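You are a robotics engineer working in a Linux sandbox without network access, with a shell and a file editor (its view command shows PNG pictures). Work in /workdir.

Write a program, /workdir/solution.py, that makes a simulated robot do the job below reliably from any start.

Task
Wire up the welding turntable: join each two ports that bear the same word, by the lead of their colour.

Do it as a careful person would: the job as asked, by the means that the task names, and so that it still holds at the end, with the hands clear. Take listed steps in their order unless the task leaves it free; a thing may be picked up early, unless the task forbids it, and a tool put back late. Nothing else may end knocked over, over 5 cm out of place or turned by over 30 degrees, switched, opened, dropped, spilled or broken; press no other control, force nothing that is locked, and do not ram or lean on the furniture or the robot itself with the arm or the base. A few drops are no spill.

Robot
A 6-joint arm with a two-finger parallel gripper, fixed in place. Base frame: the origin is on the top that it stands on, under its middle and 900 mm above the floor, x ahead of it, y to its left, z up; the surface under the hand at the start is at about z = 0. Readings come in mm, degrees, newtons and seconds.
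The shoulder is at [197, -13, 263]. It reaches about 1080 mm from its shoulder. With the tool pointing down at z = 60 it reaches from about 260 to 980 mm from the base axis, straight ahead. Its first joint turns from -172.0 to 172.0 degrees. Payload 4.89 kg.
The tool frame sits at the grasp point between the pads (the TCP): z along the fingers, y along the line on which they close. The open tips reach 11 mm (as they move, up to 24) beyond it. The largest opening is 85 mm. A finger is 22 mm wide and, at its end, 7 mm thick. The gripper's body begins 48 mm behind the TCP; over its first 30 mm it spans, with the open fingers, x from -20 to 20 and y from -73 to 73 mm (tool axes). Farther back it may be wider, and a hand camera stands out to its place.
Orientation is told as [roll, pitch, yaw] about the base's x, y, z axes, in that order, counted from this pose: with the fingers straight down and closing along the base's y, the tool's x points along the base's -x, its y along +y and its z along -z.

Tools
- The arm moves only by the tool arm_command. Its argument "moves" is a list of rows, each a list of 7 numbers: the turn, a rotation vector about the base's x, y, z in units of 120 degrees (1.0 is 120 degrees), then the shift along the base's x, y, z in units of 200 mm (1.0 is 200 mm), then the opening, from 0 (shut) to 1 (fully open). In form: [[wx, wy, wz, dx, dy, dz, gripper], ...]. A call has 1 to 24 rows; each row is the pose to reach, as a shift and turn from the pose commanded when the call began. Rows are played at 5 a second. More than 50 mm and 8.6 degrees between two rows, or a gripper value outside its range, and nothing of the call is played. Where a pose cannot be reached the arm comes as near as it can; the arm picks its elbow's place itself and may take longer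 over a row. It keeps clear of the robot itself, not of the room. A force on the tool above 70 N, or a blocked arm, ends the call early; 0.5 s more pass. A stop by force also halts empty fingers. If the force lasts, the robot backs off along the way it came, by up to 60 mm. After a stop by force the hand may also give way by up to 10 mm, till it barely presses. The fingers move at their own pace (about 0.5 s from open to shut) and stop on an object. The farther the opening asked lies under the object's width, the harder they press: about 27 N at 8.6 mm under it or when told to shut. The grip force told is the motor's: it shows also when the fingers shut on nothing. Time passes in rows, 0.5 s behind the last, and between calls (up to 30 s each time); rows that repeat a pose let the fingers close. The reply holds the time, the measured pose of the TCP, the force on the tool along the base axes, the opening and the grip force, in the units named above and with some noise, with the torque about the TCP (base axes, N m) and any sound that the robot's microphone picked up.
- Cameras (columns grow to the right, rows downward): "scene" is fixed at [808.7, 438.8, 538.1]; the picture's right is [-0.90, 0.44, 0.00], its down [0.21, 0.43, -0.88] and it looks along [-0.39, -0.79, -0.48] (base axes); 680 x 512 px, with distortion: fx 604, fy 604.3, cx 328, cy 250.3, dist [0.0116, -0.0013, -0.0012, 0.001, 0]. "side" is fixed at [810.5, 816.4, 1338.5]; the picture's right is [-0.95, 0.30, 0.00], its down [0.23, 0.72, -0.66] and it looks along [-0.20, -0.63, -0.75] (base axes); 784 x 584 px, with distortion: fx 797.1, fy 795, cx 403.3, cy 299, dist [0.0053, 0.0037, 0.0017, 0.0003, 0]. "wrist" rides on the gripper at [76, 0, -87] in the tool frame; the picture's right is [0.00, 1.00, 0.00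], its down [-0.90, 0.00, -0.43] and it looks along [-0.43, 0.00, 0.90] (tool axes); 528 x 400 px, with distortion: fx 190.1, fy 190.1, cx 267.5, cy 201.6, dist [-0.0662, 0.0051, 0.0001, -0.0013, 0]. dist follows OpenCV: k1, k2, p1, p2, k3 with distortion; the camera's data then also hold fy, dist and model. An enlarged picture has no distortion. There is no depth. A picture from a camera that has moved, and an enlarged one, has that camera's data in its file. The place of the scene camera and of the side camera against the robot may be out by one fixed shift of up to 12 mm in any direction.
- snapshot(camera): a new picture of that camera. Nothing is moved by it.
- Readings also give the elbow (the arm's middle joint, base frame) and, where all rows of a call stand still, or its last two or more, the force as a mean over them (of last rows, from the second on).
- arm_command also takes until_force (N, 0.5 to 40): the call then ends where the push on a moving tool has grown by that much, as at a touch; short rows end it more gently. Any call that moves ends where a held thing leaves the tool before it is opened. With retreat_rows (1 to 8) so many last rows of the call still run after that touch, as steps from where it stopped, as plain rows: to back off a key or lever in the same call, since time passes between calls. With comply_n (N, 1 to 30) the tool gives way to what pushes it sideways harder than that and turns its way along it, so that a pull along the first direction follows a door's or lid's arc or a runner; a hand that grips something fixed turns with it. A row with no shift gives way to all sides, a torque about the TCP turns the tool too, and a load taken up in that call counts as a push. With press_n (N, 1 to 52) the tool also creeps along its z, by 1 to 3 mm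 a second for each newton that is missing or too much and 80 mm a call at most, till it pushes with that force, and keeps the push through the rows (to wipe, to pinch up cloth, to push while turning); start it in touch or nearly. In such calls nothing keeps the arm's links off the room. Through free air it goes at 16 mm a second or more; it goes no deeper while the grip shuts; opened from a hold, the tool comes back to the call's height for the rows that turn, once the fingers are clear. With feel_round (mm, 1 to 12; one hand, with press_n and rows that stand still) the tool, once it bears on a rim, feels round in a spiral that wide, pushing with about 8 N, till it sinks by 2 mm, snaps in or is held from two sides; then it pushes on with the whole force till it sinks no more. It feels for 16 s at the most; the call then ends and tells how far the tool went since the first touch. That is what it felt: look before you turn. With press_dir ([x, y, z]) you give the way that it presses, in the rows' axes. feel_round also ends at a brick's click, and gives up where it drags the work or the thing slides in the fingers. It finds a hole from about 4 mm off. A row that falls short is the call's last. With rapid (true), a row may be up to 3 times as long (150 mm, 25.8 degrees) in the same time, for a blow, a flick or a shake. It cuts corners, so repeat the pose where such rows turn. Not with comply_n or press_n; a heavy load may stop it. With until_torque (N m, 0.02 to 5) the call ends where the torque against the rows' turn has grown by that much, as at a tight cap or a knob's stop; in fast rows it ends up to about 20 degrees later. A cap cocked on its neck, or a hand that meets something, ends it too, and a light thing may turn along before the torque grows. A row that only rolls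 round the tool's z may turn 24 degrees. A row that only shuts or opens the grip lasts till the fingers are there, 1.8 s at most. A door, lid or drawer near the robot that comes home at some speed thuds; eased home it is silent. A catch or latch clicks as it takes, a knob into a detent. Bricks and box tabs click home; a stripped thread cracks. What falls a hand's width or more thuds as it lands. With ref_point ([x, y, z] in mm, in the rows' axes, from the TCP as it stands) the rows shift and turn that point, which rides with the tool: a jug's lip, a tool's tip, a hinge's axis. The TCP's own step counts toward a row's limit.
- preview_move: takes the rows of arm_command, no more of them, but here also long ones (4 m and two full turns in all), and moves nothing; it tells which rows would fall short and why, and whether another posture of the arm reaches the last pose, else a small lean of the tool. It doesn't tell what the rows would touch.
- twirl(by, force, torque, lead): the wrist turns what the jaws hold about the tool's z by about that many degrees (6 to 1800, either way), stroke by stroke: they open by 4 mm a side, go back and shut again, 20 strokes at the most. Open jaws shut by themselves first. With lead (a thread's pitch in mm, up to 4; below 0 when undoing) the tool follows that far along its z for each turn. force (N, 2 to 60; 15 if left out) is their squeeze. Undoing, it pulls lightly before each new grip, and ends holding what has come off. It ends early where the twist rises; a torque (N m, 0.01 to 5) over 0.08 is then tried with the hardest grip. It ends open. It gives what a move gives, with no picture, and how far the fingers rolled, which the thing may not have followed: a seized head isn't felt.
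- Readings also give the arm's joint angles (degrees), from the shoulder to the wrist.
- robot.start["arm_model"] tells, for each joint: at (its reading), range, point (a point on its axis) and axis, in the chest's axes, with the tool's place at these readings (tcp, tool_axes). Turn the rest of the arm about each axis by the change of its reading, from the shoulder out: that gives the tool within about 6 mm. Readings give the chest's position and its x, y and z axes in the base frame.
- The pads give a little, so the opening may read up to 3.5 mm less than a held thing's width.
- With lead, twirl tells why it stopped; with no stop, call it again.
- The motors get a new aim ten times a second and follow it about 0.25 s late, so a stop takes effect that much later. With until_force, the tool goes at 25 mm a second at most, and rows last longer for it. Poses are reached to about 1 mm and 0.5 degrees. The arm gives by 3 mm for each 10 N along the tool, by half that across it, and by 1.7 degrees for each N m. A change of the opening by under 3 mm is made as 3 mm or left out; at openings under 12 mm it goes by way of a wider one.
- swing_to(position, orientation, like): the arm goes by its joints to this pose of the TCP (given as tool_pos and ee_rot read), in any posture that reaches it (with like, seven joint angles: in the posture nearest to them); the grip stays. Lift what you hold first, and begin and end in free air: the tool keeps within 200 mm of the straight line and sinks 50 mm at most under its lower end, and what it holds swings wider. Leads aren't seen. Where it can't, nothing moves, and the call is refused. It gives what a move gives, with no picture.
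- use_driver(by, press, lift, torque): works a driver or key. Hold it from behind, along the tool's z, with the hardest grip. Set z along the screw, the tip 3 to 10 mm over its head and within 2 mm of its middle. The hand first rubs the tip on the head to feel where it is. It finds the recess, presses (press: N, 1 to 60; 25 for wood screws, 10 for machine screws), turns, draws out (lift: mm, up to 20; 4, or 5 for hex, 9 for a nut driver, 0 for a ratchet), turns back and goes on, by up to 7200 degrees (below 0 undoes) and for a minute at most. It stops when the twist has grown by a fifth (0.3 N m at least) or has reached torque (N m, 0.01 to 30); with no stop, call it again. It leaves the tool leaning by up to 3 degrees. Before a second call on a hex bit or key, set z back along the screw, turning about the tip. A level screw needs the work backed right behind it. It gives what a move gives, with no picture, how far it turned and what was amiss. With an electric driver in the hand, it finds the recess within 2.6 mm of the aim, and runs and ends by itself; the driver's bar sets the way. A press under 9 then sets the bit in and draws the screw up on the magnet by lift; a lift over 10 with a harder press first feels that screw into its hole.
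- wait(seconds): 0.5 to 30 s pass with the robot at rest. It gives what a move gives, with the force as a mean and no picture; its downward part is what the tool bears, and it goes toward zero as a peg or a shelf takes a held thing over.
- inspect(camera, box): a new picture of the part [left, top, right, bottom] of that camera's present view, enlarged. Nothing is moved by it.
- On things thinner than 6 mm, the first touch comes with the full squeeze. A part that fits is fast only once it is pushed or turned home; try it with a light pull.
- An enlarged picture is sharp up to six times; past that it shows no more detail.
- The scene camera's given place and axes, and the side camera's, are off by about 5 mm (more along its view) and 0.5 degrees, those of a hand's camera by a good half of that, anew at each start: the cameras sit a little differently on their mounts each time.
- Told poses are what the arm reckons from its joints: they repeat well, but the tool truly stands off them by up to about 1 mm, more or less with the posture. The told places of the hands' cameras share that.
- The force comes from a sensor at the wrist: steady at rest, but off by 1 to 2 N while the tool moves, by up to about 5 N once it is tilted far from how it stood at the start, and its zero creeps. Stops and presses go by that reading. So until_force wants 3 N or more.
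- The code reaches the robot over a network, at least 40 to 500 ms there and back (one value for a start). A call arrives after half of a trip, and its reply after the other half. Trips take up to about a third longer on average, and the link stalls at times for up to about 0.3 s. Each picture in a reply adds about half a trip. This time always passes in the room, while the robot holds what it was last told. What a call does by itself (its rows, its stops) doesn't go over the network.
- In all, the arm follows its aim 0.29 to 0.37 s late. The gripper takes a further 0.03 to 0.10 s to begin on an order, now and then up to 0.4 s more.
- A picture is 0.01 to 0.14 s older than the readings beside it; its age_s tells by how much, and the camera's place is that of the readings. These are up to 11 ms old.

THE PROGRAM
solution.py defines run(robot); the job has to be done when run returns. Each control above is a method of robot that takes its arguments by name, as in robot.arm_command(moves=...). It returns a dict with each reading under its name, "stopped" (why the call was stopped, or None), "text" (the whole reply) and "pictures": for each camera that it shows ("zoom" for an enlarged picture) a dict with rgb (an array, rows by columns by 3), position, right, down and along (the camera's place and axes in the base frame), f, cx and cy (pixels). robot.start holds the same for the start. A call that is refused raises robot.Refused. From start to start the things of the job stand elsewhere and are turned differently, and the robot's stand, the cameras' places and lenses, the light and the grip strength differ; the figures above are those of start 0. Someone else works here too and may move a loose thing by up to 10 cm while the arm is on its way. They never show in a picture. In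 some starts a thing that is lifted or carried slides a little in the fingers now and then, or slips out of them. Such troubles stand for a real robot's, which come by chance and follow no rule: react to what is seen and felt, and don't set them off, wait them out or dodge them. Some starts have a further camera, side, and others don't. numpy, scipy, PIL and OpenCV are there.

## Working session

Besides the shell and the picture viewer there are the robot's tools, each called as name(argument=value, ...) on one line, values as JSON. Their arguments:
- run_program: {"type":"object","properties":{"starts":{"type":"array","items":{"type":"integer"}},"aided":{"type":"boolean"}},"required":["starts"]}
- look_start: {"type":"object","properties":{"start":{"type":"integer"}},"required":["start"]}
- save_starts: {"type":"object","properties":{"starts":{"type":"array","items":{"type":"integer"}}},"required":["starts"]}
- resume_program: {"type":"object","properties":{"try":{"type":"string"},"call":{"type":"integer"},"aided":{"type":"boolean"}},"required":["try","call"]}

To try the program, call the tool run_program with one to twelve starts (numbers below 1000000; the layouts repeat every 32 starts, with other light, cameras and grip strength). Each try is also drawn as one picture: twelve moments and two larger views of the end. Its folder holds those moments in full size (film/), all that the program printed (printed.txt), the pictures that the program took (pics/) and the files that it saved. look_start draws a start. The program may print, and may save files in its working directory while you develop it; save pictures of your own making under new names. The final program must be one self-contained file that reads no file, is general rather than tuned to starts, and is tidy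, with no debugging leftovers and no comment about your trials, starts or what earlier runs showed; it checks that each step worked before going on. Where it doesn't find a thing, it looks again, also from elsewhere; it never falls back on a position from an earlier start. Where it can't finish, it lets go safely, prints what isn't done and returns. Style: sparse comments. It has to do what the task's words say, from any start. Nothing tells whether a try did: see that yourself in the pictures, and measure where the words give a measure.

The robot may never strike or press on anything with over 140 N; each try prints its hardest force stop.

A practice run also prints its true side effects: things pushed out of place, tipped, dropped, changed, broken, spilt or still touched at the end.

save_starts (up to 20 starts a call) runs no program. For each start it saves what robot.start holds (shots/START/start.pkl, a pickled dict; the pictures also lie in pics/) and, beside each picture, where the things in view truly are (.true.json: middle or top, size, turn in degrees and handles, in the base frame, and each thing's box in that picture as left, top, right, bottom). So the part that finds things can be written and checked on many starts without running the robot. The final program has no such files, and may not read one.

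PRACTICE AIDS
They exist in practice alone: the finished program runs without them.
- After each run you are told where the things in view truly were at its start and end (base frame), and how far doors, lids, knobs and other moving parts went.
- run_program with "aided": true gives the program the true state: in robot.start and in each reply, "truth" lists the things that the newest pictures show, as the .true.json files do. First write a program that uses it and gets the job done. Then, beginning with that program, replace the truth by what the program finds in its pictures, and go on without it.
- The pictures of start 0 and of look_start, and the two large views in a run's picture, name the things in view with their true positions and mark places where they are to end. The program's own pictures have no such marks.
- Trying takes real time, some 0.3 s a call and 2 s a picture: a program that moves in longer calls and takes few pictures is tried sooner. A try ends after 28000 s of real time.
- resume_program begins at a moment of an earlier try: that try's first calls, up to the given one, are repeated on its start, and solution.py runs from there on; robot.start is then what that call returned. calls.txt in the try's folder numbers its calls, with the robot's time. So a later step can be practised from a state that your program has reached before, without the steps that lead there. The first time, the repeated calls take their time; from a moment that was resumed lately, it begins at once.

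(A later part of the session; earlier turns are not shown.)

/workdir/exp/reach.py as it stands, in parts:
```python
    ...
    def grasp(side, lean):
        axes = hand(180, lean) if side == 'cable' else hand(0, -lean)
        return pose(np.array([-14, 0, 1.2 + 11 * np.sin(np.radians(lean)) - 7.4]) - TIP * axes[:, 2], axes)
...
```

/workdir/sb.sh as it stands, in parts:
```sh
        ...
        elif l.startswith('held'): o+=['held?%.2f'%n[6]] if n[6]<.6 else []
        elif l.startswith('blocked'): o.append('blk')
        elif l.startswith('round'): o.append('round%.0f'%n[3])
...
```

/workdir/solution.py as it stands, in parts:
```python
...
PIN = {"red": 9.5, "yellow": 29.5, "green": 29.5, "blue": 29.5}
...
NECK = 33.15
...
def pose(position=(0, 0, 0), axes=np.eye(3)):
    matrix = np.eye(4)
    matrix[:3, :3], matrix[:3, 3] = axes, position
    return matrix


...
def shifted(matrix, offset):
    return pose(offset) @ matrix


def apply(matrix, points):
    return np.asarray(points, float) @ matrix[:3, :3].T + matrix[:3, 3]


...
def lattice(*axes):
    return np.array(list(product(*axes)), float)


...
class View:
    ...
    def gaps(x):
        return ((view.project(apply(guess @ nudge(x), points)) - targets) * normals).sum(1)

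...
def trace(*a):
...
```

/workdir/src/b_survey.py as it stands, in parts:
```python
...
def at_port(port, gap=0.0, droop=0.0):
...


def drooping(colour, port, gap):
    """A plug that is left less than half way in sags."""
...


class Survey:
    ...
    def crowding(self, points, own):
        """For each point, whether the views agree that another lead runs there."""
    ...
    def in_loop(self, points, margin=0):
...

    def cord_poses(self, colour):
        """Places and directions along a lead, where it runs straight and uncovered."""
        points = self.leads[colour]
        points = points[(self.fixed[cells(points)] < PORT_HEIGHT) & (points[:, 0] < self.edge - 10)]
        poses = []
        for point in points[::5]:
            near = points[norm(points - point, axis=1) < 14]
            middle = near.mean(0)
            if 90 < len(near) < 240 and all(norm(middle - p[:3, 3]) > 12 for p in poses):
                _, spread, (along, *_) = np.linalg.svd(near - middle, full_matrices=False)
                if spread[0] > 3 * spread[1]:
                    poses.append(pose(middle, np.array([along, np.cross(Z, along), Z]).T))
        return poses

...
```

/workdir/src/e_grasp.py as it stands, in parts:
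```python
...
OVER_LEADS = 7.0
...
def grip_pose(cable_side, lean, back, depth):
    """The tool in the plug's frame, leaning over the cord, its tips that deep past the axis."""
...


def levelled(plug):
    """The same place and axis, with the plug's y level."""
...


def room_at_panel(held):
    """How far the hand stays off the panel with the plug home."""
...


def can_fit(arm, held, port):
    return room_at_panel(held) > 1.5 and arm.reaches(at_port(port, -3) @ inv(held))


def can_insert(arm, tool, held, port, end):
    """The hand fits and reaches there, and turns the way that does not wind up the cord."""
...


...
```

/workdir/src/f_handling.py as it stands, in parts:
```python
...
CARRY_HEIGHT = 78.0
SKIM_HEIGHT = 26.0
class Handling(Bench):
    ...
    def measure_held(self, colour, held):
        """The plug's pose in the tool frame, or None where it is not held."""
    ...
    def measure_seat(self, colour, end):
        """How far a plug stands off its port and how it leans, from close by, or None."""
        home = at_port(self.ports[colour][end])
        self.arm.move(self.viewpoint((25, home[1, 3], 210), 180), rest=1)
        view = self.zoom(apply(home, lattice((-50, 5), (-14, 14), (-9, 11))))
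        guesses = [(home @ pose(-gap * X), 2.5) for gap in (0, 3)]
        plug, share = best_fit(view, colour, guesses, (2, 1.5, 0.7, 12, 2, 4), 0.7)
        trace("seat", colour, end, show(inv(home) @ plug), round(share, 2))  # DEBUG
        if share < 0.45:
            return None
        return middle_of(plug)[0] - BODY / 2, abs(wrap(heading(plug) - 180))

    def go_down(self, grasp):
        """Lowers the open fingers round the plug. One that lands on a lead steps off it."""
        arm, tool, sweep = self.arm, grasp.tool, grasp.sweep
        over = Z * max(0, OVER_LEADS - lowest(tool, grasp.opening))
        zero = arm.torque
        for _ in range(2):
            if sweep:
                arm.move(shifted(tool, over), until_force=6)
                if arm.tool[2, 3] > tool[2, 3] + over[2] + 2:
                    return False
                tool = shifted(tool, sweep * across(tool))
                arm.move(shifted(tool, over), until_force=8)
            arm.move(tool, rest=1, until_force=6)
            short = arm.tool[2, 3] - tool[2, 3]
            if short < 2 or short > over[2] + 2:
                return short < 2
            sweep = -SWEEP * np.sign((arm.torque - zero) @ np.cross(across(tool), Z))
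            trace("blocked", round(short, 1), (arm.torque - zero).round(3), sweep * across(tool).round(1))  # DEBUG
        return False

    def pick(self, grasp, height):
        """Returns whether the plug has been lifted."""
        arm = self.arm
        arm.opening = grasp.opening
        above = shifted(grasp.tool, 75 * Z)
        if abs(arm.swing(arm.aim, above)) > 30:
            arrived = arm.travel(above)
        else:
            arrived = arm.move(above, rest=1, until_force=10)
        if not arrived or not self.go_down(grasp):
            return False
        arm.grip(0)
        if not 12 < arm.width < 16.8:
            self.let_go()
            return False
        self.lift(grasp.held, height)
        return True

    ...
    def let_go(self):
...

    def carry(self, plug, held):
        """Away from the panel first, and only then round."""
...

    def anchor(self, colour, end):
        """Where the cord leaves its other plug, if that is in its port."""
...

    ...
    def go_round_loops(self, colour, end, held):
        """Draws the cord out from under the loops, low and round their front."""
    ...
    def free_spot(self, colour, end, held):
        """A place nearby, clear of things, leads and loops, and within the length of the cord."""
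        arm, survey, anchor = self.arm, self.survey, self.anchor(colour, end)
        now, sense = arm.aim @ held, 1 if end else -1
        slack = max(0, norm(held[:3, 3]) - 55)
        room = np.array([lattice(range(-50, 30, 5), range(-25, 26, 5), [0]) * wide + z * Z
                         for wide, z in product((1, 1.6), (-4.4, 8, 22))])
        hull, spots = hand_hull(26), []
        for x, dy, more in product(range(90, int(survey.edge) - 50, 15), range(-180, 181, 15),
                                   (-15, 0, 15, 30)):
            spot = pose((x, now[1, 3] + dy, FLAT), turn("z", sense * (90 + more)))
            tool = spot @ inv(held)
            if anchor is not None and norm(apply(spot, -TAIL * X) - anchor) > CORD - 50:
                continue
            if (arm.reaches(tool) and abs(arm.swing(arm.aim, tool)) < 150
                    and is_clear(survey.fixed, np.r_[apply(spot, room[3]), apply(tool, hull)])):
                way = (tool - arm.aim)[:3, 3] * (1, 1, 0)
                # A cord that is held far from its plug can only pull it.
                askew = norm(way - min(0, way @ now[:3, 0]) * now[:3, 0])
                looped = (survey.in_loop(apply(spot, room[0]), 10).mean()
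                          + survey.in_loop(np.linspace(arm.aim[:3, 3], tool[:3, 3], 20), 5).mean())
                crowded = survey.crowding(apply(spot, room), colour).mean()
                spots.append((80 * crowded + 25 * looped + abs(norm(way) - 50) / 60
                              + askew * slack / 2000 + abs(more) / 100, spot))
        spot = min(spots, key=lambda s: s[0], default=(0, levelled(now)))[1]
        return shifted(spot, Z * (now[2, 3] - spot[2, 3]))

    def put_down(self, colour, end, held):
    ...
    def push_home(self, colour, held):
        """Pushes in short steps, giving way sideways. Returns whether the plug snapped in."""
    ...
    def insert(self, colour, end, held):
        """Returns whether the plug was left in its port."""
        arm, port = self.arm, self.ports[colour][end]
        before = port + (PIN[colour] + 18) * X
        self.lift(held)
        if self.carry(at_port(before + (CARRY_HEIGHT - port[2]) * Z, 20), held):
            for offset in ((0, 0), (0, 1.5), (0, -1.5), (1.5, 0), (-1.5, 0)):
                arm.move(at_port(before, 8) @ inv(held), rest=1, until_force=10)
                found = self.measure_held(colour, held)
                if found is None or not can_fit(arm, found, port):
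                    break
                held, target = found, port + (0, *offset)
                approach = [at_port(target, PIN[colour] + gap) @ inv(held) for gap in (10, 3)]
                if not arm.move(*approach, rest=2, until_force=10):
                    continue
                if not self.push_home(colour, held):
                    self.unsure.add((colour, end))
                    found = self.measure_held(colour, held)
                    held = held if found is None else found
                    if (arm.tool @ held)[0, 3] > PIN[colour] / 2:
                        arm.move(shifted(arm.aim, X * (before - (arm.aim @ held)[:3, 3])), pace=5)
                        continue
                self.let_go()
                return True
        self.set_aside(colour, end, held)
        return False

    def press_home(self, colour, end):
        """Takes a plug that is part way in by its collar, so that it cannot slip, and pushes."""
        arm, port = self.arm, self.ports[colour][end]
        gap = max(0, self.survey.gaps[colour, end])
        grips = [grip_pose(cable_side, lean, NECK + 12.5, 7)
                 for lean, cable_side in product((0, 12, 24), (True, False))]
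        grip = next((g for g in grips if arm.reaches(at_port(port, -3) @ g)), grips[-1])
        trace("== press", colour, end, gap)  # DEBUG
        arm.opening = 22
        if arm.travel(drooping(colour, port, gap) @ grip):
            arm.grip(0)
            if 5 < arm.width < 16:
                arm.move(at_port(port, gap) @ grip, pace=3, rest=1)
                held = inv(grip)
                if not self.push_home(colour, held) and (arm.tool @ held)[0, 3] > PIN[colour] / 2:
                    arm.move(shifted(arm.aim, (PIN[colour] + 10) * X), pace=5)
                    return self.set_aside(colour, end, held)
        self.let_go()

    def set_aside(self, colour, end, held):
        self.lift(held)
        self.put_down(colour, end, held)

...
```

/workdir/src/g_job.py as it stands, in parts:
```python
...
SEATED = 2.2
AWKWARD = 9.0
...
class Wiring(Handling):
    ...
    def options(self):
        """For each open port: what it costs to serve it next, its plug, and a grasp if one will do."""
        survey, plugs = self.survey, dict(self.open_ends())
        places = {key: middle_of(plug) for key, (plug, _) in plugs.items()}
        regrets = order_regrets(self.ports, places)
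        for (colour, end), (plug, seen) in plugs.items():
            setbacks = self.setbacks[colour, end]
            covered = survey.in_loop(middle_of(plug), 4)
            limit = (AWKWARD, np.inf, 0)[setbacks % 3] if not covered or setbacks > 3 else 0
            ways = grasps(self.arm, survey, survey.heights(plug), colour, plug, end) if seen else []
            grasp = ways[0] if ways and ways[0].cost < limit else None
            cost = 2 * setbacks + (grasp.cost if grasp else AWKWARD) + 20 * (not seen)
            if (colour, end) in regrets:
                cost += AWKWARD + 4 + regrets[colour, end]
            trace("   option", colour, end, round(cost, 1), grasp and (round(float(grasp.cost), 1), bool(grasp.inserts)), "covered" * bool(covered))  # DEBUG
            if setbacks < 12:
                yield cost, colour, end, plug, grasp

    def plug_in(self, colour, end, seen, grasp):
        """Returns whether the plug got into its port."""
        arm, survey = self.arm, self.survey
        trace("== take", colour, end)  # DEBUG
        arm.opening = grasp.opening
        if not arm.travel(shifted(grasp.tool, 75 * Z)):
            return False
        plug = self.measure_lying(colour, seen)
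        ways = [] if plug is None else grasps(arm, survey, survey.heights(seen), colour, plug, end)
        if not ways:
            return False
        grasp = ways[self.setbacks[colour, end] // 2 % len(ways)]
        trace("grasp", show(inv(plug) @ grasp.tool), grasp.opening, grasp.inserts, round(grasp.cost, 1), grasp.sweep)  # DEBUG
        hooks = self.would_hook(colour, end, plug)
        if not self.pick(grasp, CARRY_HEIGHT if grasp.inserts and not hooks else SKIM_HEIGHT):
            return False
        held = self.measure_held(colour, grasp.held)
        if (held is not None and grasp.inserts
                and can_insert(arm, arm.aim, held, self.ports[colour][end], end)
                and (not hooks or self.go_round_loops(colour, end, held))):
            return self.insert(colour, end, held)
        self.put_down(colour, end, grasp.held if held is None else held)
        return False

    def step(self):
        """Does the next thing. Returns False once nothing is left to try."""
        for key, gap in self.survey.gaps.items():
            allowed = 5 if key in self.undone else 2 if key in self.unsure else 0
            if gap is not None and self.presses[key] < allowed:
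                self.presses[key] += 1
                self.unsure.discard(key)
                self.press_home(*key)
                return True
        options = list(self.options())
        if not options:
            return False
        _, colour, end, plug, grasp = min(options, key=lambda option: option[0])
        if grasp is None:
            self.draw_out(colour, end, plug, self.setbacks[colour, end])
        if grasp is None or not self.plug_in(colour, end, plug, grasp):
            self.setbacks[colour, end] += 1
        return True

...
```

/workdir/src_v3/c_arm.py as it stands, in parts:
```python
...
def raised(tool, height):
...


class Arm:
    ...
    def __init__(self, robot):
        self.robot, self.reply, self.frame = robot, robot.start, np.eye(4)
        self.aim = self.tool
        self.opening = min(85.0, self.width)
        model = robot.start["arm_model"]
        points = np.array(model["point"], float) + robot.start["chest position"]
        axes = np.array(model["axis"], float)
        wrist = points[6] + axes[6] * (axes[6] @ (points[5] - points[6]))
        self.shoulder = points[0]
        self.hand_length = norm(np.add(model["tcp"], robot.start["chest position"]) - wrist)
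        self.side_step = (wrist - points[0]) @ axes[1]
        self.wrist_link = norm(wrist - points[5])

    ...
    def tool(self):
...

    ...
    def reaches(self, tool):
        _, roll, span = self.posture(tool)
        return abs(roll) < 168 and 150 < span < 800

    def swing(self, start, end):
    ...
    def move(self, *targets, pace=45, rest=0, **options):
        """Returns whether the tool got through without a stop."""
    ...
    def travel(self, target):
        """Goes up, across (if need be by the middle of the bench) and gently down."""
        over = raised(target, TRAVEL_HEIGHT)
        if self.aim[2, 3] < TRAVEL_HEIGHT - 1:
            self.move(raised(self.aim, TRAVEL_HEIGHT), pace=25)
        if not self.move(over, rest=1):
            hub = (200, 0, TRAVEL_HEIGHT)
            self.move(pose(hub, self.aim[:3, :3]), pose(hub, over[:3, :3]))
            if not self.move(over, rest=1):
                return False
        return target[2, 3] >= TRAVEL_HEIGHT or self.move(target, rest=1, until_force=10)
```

```bash
cd /workdir; rm -rf src_v4; cp -r src src_v4; python3 - <<'P'
import re
def sub(f, a, b):
    t=open('src/'+f).read()
    assert t.count(a)==1,(f,a,t.count(a))
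    open('src/'+f,'w').write(t.replace(a,b))

# barred poses
sub('c_arm.py','''        self.opening = min(85.0, self.width)
''','''        self.opening = min(85.0, self.width)
        self.barred = []
''')
sub('c_arm.py','''        return abs(roll) < 168 and 150 < span < 800
''','''        barred = any(norm((tool - other)[:2, 3]) < 40 and norm((tool - other)[:3, :3]) < 0.3
                     for other in self.barred)
        return abs(roll) < 168 and 150 < span < 800 and not barred
''')
sub('c_arm.py','''            if not self.move(over, rest=1):
                return False
''','''            if not self.move(over, rest=1):
                self.barred.append(target)
                return False
''')
# margin at the port
sub('e_grasp.py','''def can_fit(arm, held, port):
    return room_at_panel(held) > 1.5 and''','''def can_fit(arm, held, port, margin=1.5):
    return room_at_panel(held) > margin and''')
sub('f_handling.py','not can_fit(arm, found, port):','not can_fit(arm, found, port, 0):')

# pin under a lead
sub('b_survey.py','''    def cord_poses(self, colour):''','''    def pin_covered(self, colour, plug):
        pin = apply(plug, lattice(np.arange(2, PIN[colour] + 4, 3), (-3, 0, 3), [3]))
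        return self.in_loop(pin, 4).any() or self.crowding(pin, colour).sum() > 1

    def cord_poses(self, colour):''')
sub('f_handling.py','''    def pick(self, grasp, height):
        """Returns whether the plug has been lifted."""''','''    def take(self, grasp):
        """Returns whether the fingers hold the plug."""''')
sub('f_handling.py','''            return False
        self.lift(grasp.held, height)
        return True

    def lift(self, held, height=CARRY_HEIGHT):
        arm = self.arm
        arm.move(raised(arm.aim @ held, height) @ inv(held), rest=1, until_force=6)
''','''            return False
        return True

    def back_out(self, colour, grasp):
        """Draws the pin from under a lead that lies across it."""
        arm = self.arm
        low = shifted(arm.aim, (grasp.tool[2, 3] + OVER_LEADS + 2 - arm.aim[2, 3]) * Z)
        back = -(PIN[colour] + 12) * levelled(low @ grasp.held)[:3, 0]
        trace("back out", back.round())  # DEBUG
        arm.move(low, shifted(low, back), until_force=6)

    def lift(self, held, height=CARRY_HEIGHT):
        arm = self.arm
        return arm.move(raised(arm.aim @ held, height) @ inv(held), rest=1, until_force=6)
''')
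sub('g_job.py','''        if not self.pick(grasp, CARRY_HEIGHT if grasp.inserts and not hooks else SKIM_HEIGHT):
            return False
        held = self.measure_held(colour, grasp.held)
        if (held is not None and grasp.inserts
                and can_insert(arm, arm.aim, held, self.ports[colour][end], end)
                and (not hooks or self.go_round_loops(colour, end, held))):
            return self.insert(colour, end, held)
        self.put_down(colour, end, grasp.held if held is None else held)
        return False
''','''        if not self.take(grasp):
            return False
        if survey.pin_covered(colour, plug):
            self.back_out(colour, grasp)
        if not self.lift(grasp.held, CARRY_HEIGHT if grasp.inserts and not hooks else SKIM_HEIGHT):
            self.back_out(colour, grasp)
            self.put_down(colour, end, grasp.held)
            return False
        held = self.measure_held(colour, grasp.held)
        if (held is not None and grasp.inserts
                and can_insert(arm, arm.aim, held, self.ports[colour][end], end)
                and (not hooks or self.go_round_loops(colour, end, held))):
            return self.insert(colour, end, held)
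        self.put_down(colour, end, grasp.held if held is None else held)
        return False
''')
sub('f_handling.py','''        self.lift(held)
        if self.carry(at_port(before + (CARRY_HEIGHT - port[2]) * Z, 20), held):''','''        over = at_port(before + (CARRY_HEIGHT - port[2]) * Z, 20)
        if self.lift(held) and self.carry(over, held):''')

# own side of the anchor
sub('f_handling.py','''                crowded = survey.crowding(apply(spot, room), colour).mean()
                spots.append((80 * crowded + 25 * looped + abs(norm(way) - 50) / 60
                              + askew * slack / 2000 + abs(more) / 100, spot))''','''                crowded = survey.crowding(apply(spot, room), colour).mean()
                doubled = 0 if anchor is None else max(0, 110 - sense * (spot[1, 3] - anchor[1]))
                spots.append((80 * crowded + 25 * looped + doubled / 12 + abs(norm(way) - 50) / 60
                              + askew * slack / 2000 + abs(more) / 100, spot))''')

# press / pull out
t=open('src/f_handling.py').read()
a=t.index('    def press_home(self'); b=t.index('    def set_aside(self')
t=t[:a]+'''    def take_in_port(self, colour, end, back):
        """Grips a plug in its port that far behind its front. Returns how it is held, or None."""
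        arm, port = self.arm, self.ports[colour][end]
        gap = max(0, self.survey.gaps[colour, end])
        grips = [grip_pose(cable_side, lean, back, 7)
                 for lean, cable_side in product((0, 12, 24), (True, False))]
        grip = next((g for g in grips if can_fit(arm, inv(g), port)), grips[-1])
        arm.opening = 22
        if arm.travel(drooping(colour, port, gap) @ grip):
            arm.grip(0)
            if 5 < arm.width < 17:
                arm.move(at_port(port, gap) @ grip, pace=3, rest=1)
                return inv(grip)
        return None

    def pull_out(self, colour, end, held):
        if self.arm.move(shifted(self.arm.aim, (PIN[colour] + 15) * X), pace=5, until_force=30):
            self.set_aside(colour, end, held)
        else:
            self.let_go()

    def press_home(self, colour, end):
        """Takes a plug that is part way in by its collar, so that it cannot slip, and pushes."""
        trace("== press", colour, end, self.survey.gaps[colour, end])  # DEBUG
        held = self.take_in_port(colour, end, NECK + 12.5)
        if (held is None or self.push_home(colour, held)
                or (self.arm.tool @ held)[0, 3] < PIN[colour] / 2):
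            self.let_go()
        else:
            self.pull_out(colour, end, held)

    def unplug(self, colour, end):
        """Takes out a plug that will not go home, to begin again."""
        trace("== unplug", colour, end, self.survey.gaps[colour, end])  # DEBUG
        held = self.take_in_port(colour, end, 22)
        if held is None:
            self.let_go()
        else:
            self.pull_out(colour, end, held)

'''+t[b:]
open('src/f_handling.py','w').write(t)
sub('f_handling.py','''        guesses = [(home @ pose(-gap * X), 2.5) for gap in (0, 3)]''','''        guesses = [(home @ pose(-gap * X), 2.5) for gap in (0, 3, self.survey.gaps[colour, end])]''')
sub('g_job.py','''            allowed = 5 if key in self.undone else 2 if key in self.unsure else 0
            if gap is not None and self.presses[key] < allowed:
                self.presses[key] += 1
                self.unsure.discard(key)
                self.press_home(*key)
                return True
''','''            allowed = 8 if key in self.undone else 2 if key in self.unsure else 0
            if gap is not None and self.presses[key] < allowed:
                self.reseat(key)
                return True
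''')
sub('g_job.py','''    def step(self):''','''    def reseat(self, key):
        """Presses a plug home; after two presses in vain, takes it out."""
        self.presses[key] += 1
        self.unsure.discard(key)
        if self.presses[key] % 3 == 0:
            seat = self.measure_seat(*key)
            if seat is None or seat[0] > SEATED:
                self.unplug(*key)
                return
        self.press_home(*key)

    def step(self):''')
# planner persistence
sub('g_job.py','''            cost = 2 * setbacks + (grasp.cost if grasp else AWKWARD) + 20 * (not seen)
            if (colour, end) in regrets:
                cost += AWKWARD + 4 + regrets[colour, end]
''','''            cost = 2 * setbacks + (grasp.cost if grasp else AWKWARD) + 20 * (not seen)
            if (colour, end) in regrets:
                cost = AWKWARD + 4 + regrets[colour, end] + cost / 2
''')
P
python3 - <<'P'
t=open('/workdir/sb.sh').read()
t=t.replace("        elif l.startswith('blocked')","        elif l.startswith('back out'): o.append('back')\n        elif l.startswith('blocked')")
open('/workdir/sb.sh','w').write(t)
P
python3 build.py; python3 - <<'P'
import importlib.util,numpy as np
s=importlib.util.spec_from_file_location('s','/workdir/solution.py');m=importlib.util.module_from_spec(s);s.loader.exec_module(m)
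for back in (22,m.NECK+12.5):
  for lean in (0,12,24):
    print(back,lean,[round(m.room_at_panel(m.inv(m.grip_pose(cs,lean,back,7))),1) for cs in (True,False)])
for lean,back in ((8,18),(0,21),(21,14.5),(26,14.5),(0,15)):
    print(back,lean,[round(m.room_at_panel(m.inv(m.grip_pose(cs,lean,back,5))),1) for cs in (True,False)])
P
```

```text
1521 lines
22 0 [np.float64(2.5), np.float64(2.5)]
22 12 [np.float64(11.2), np.float64(11.2)]
22 24 [np.float64(12.0), np.float64(12.0)]
45.65 0 [np.float64(26.1), np.float64(26.1)]
45.65 12 [np.float64(34.9), np.float64(34.9)]
45.65 24 [np.float64(35.6), np.float64(35.6)]
18 8 [np.float64(5.9), np.float64(5.9)]
21 0 [np.float64(1.5), np.float64(1.5)]
14.5 21 [np.float64(4.2), np.float64(4.2)]
14.5 26 [np.float64(4.6), np.float64(4.6)]
15 0 [np.float64(-4.5), np.float64(-4.5)]
```

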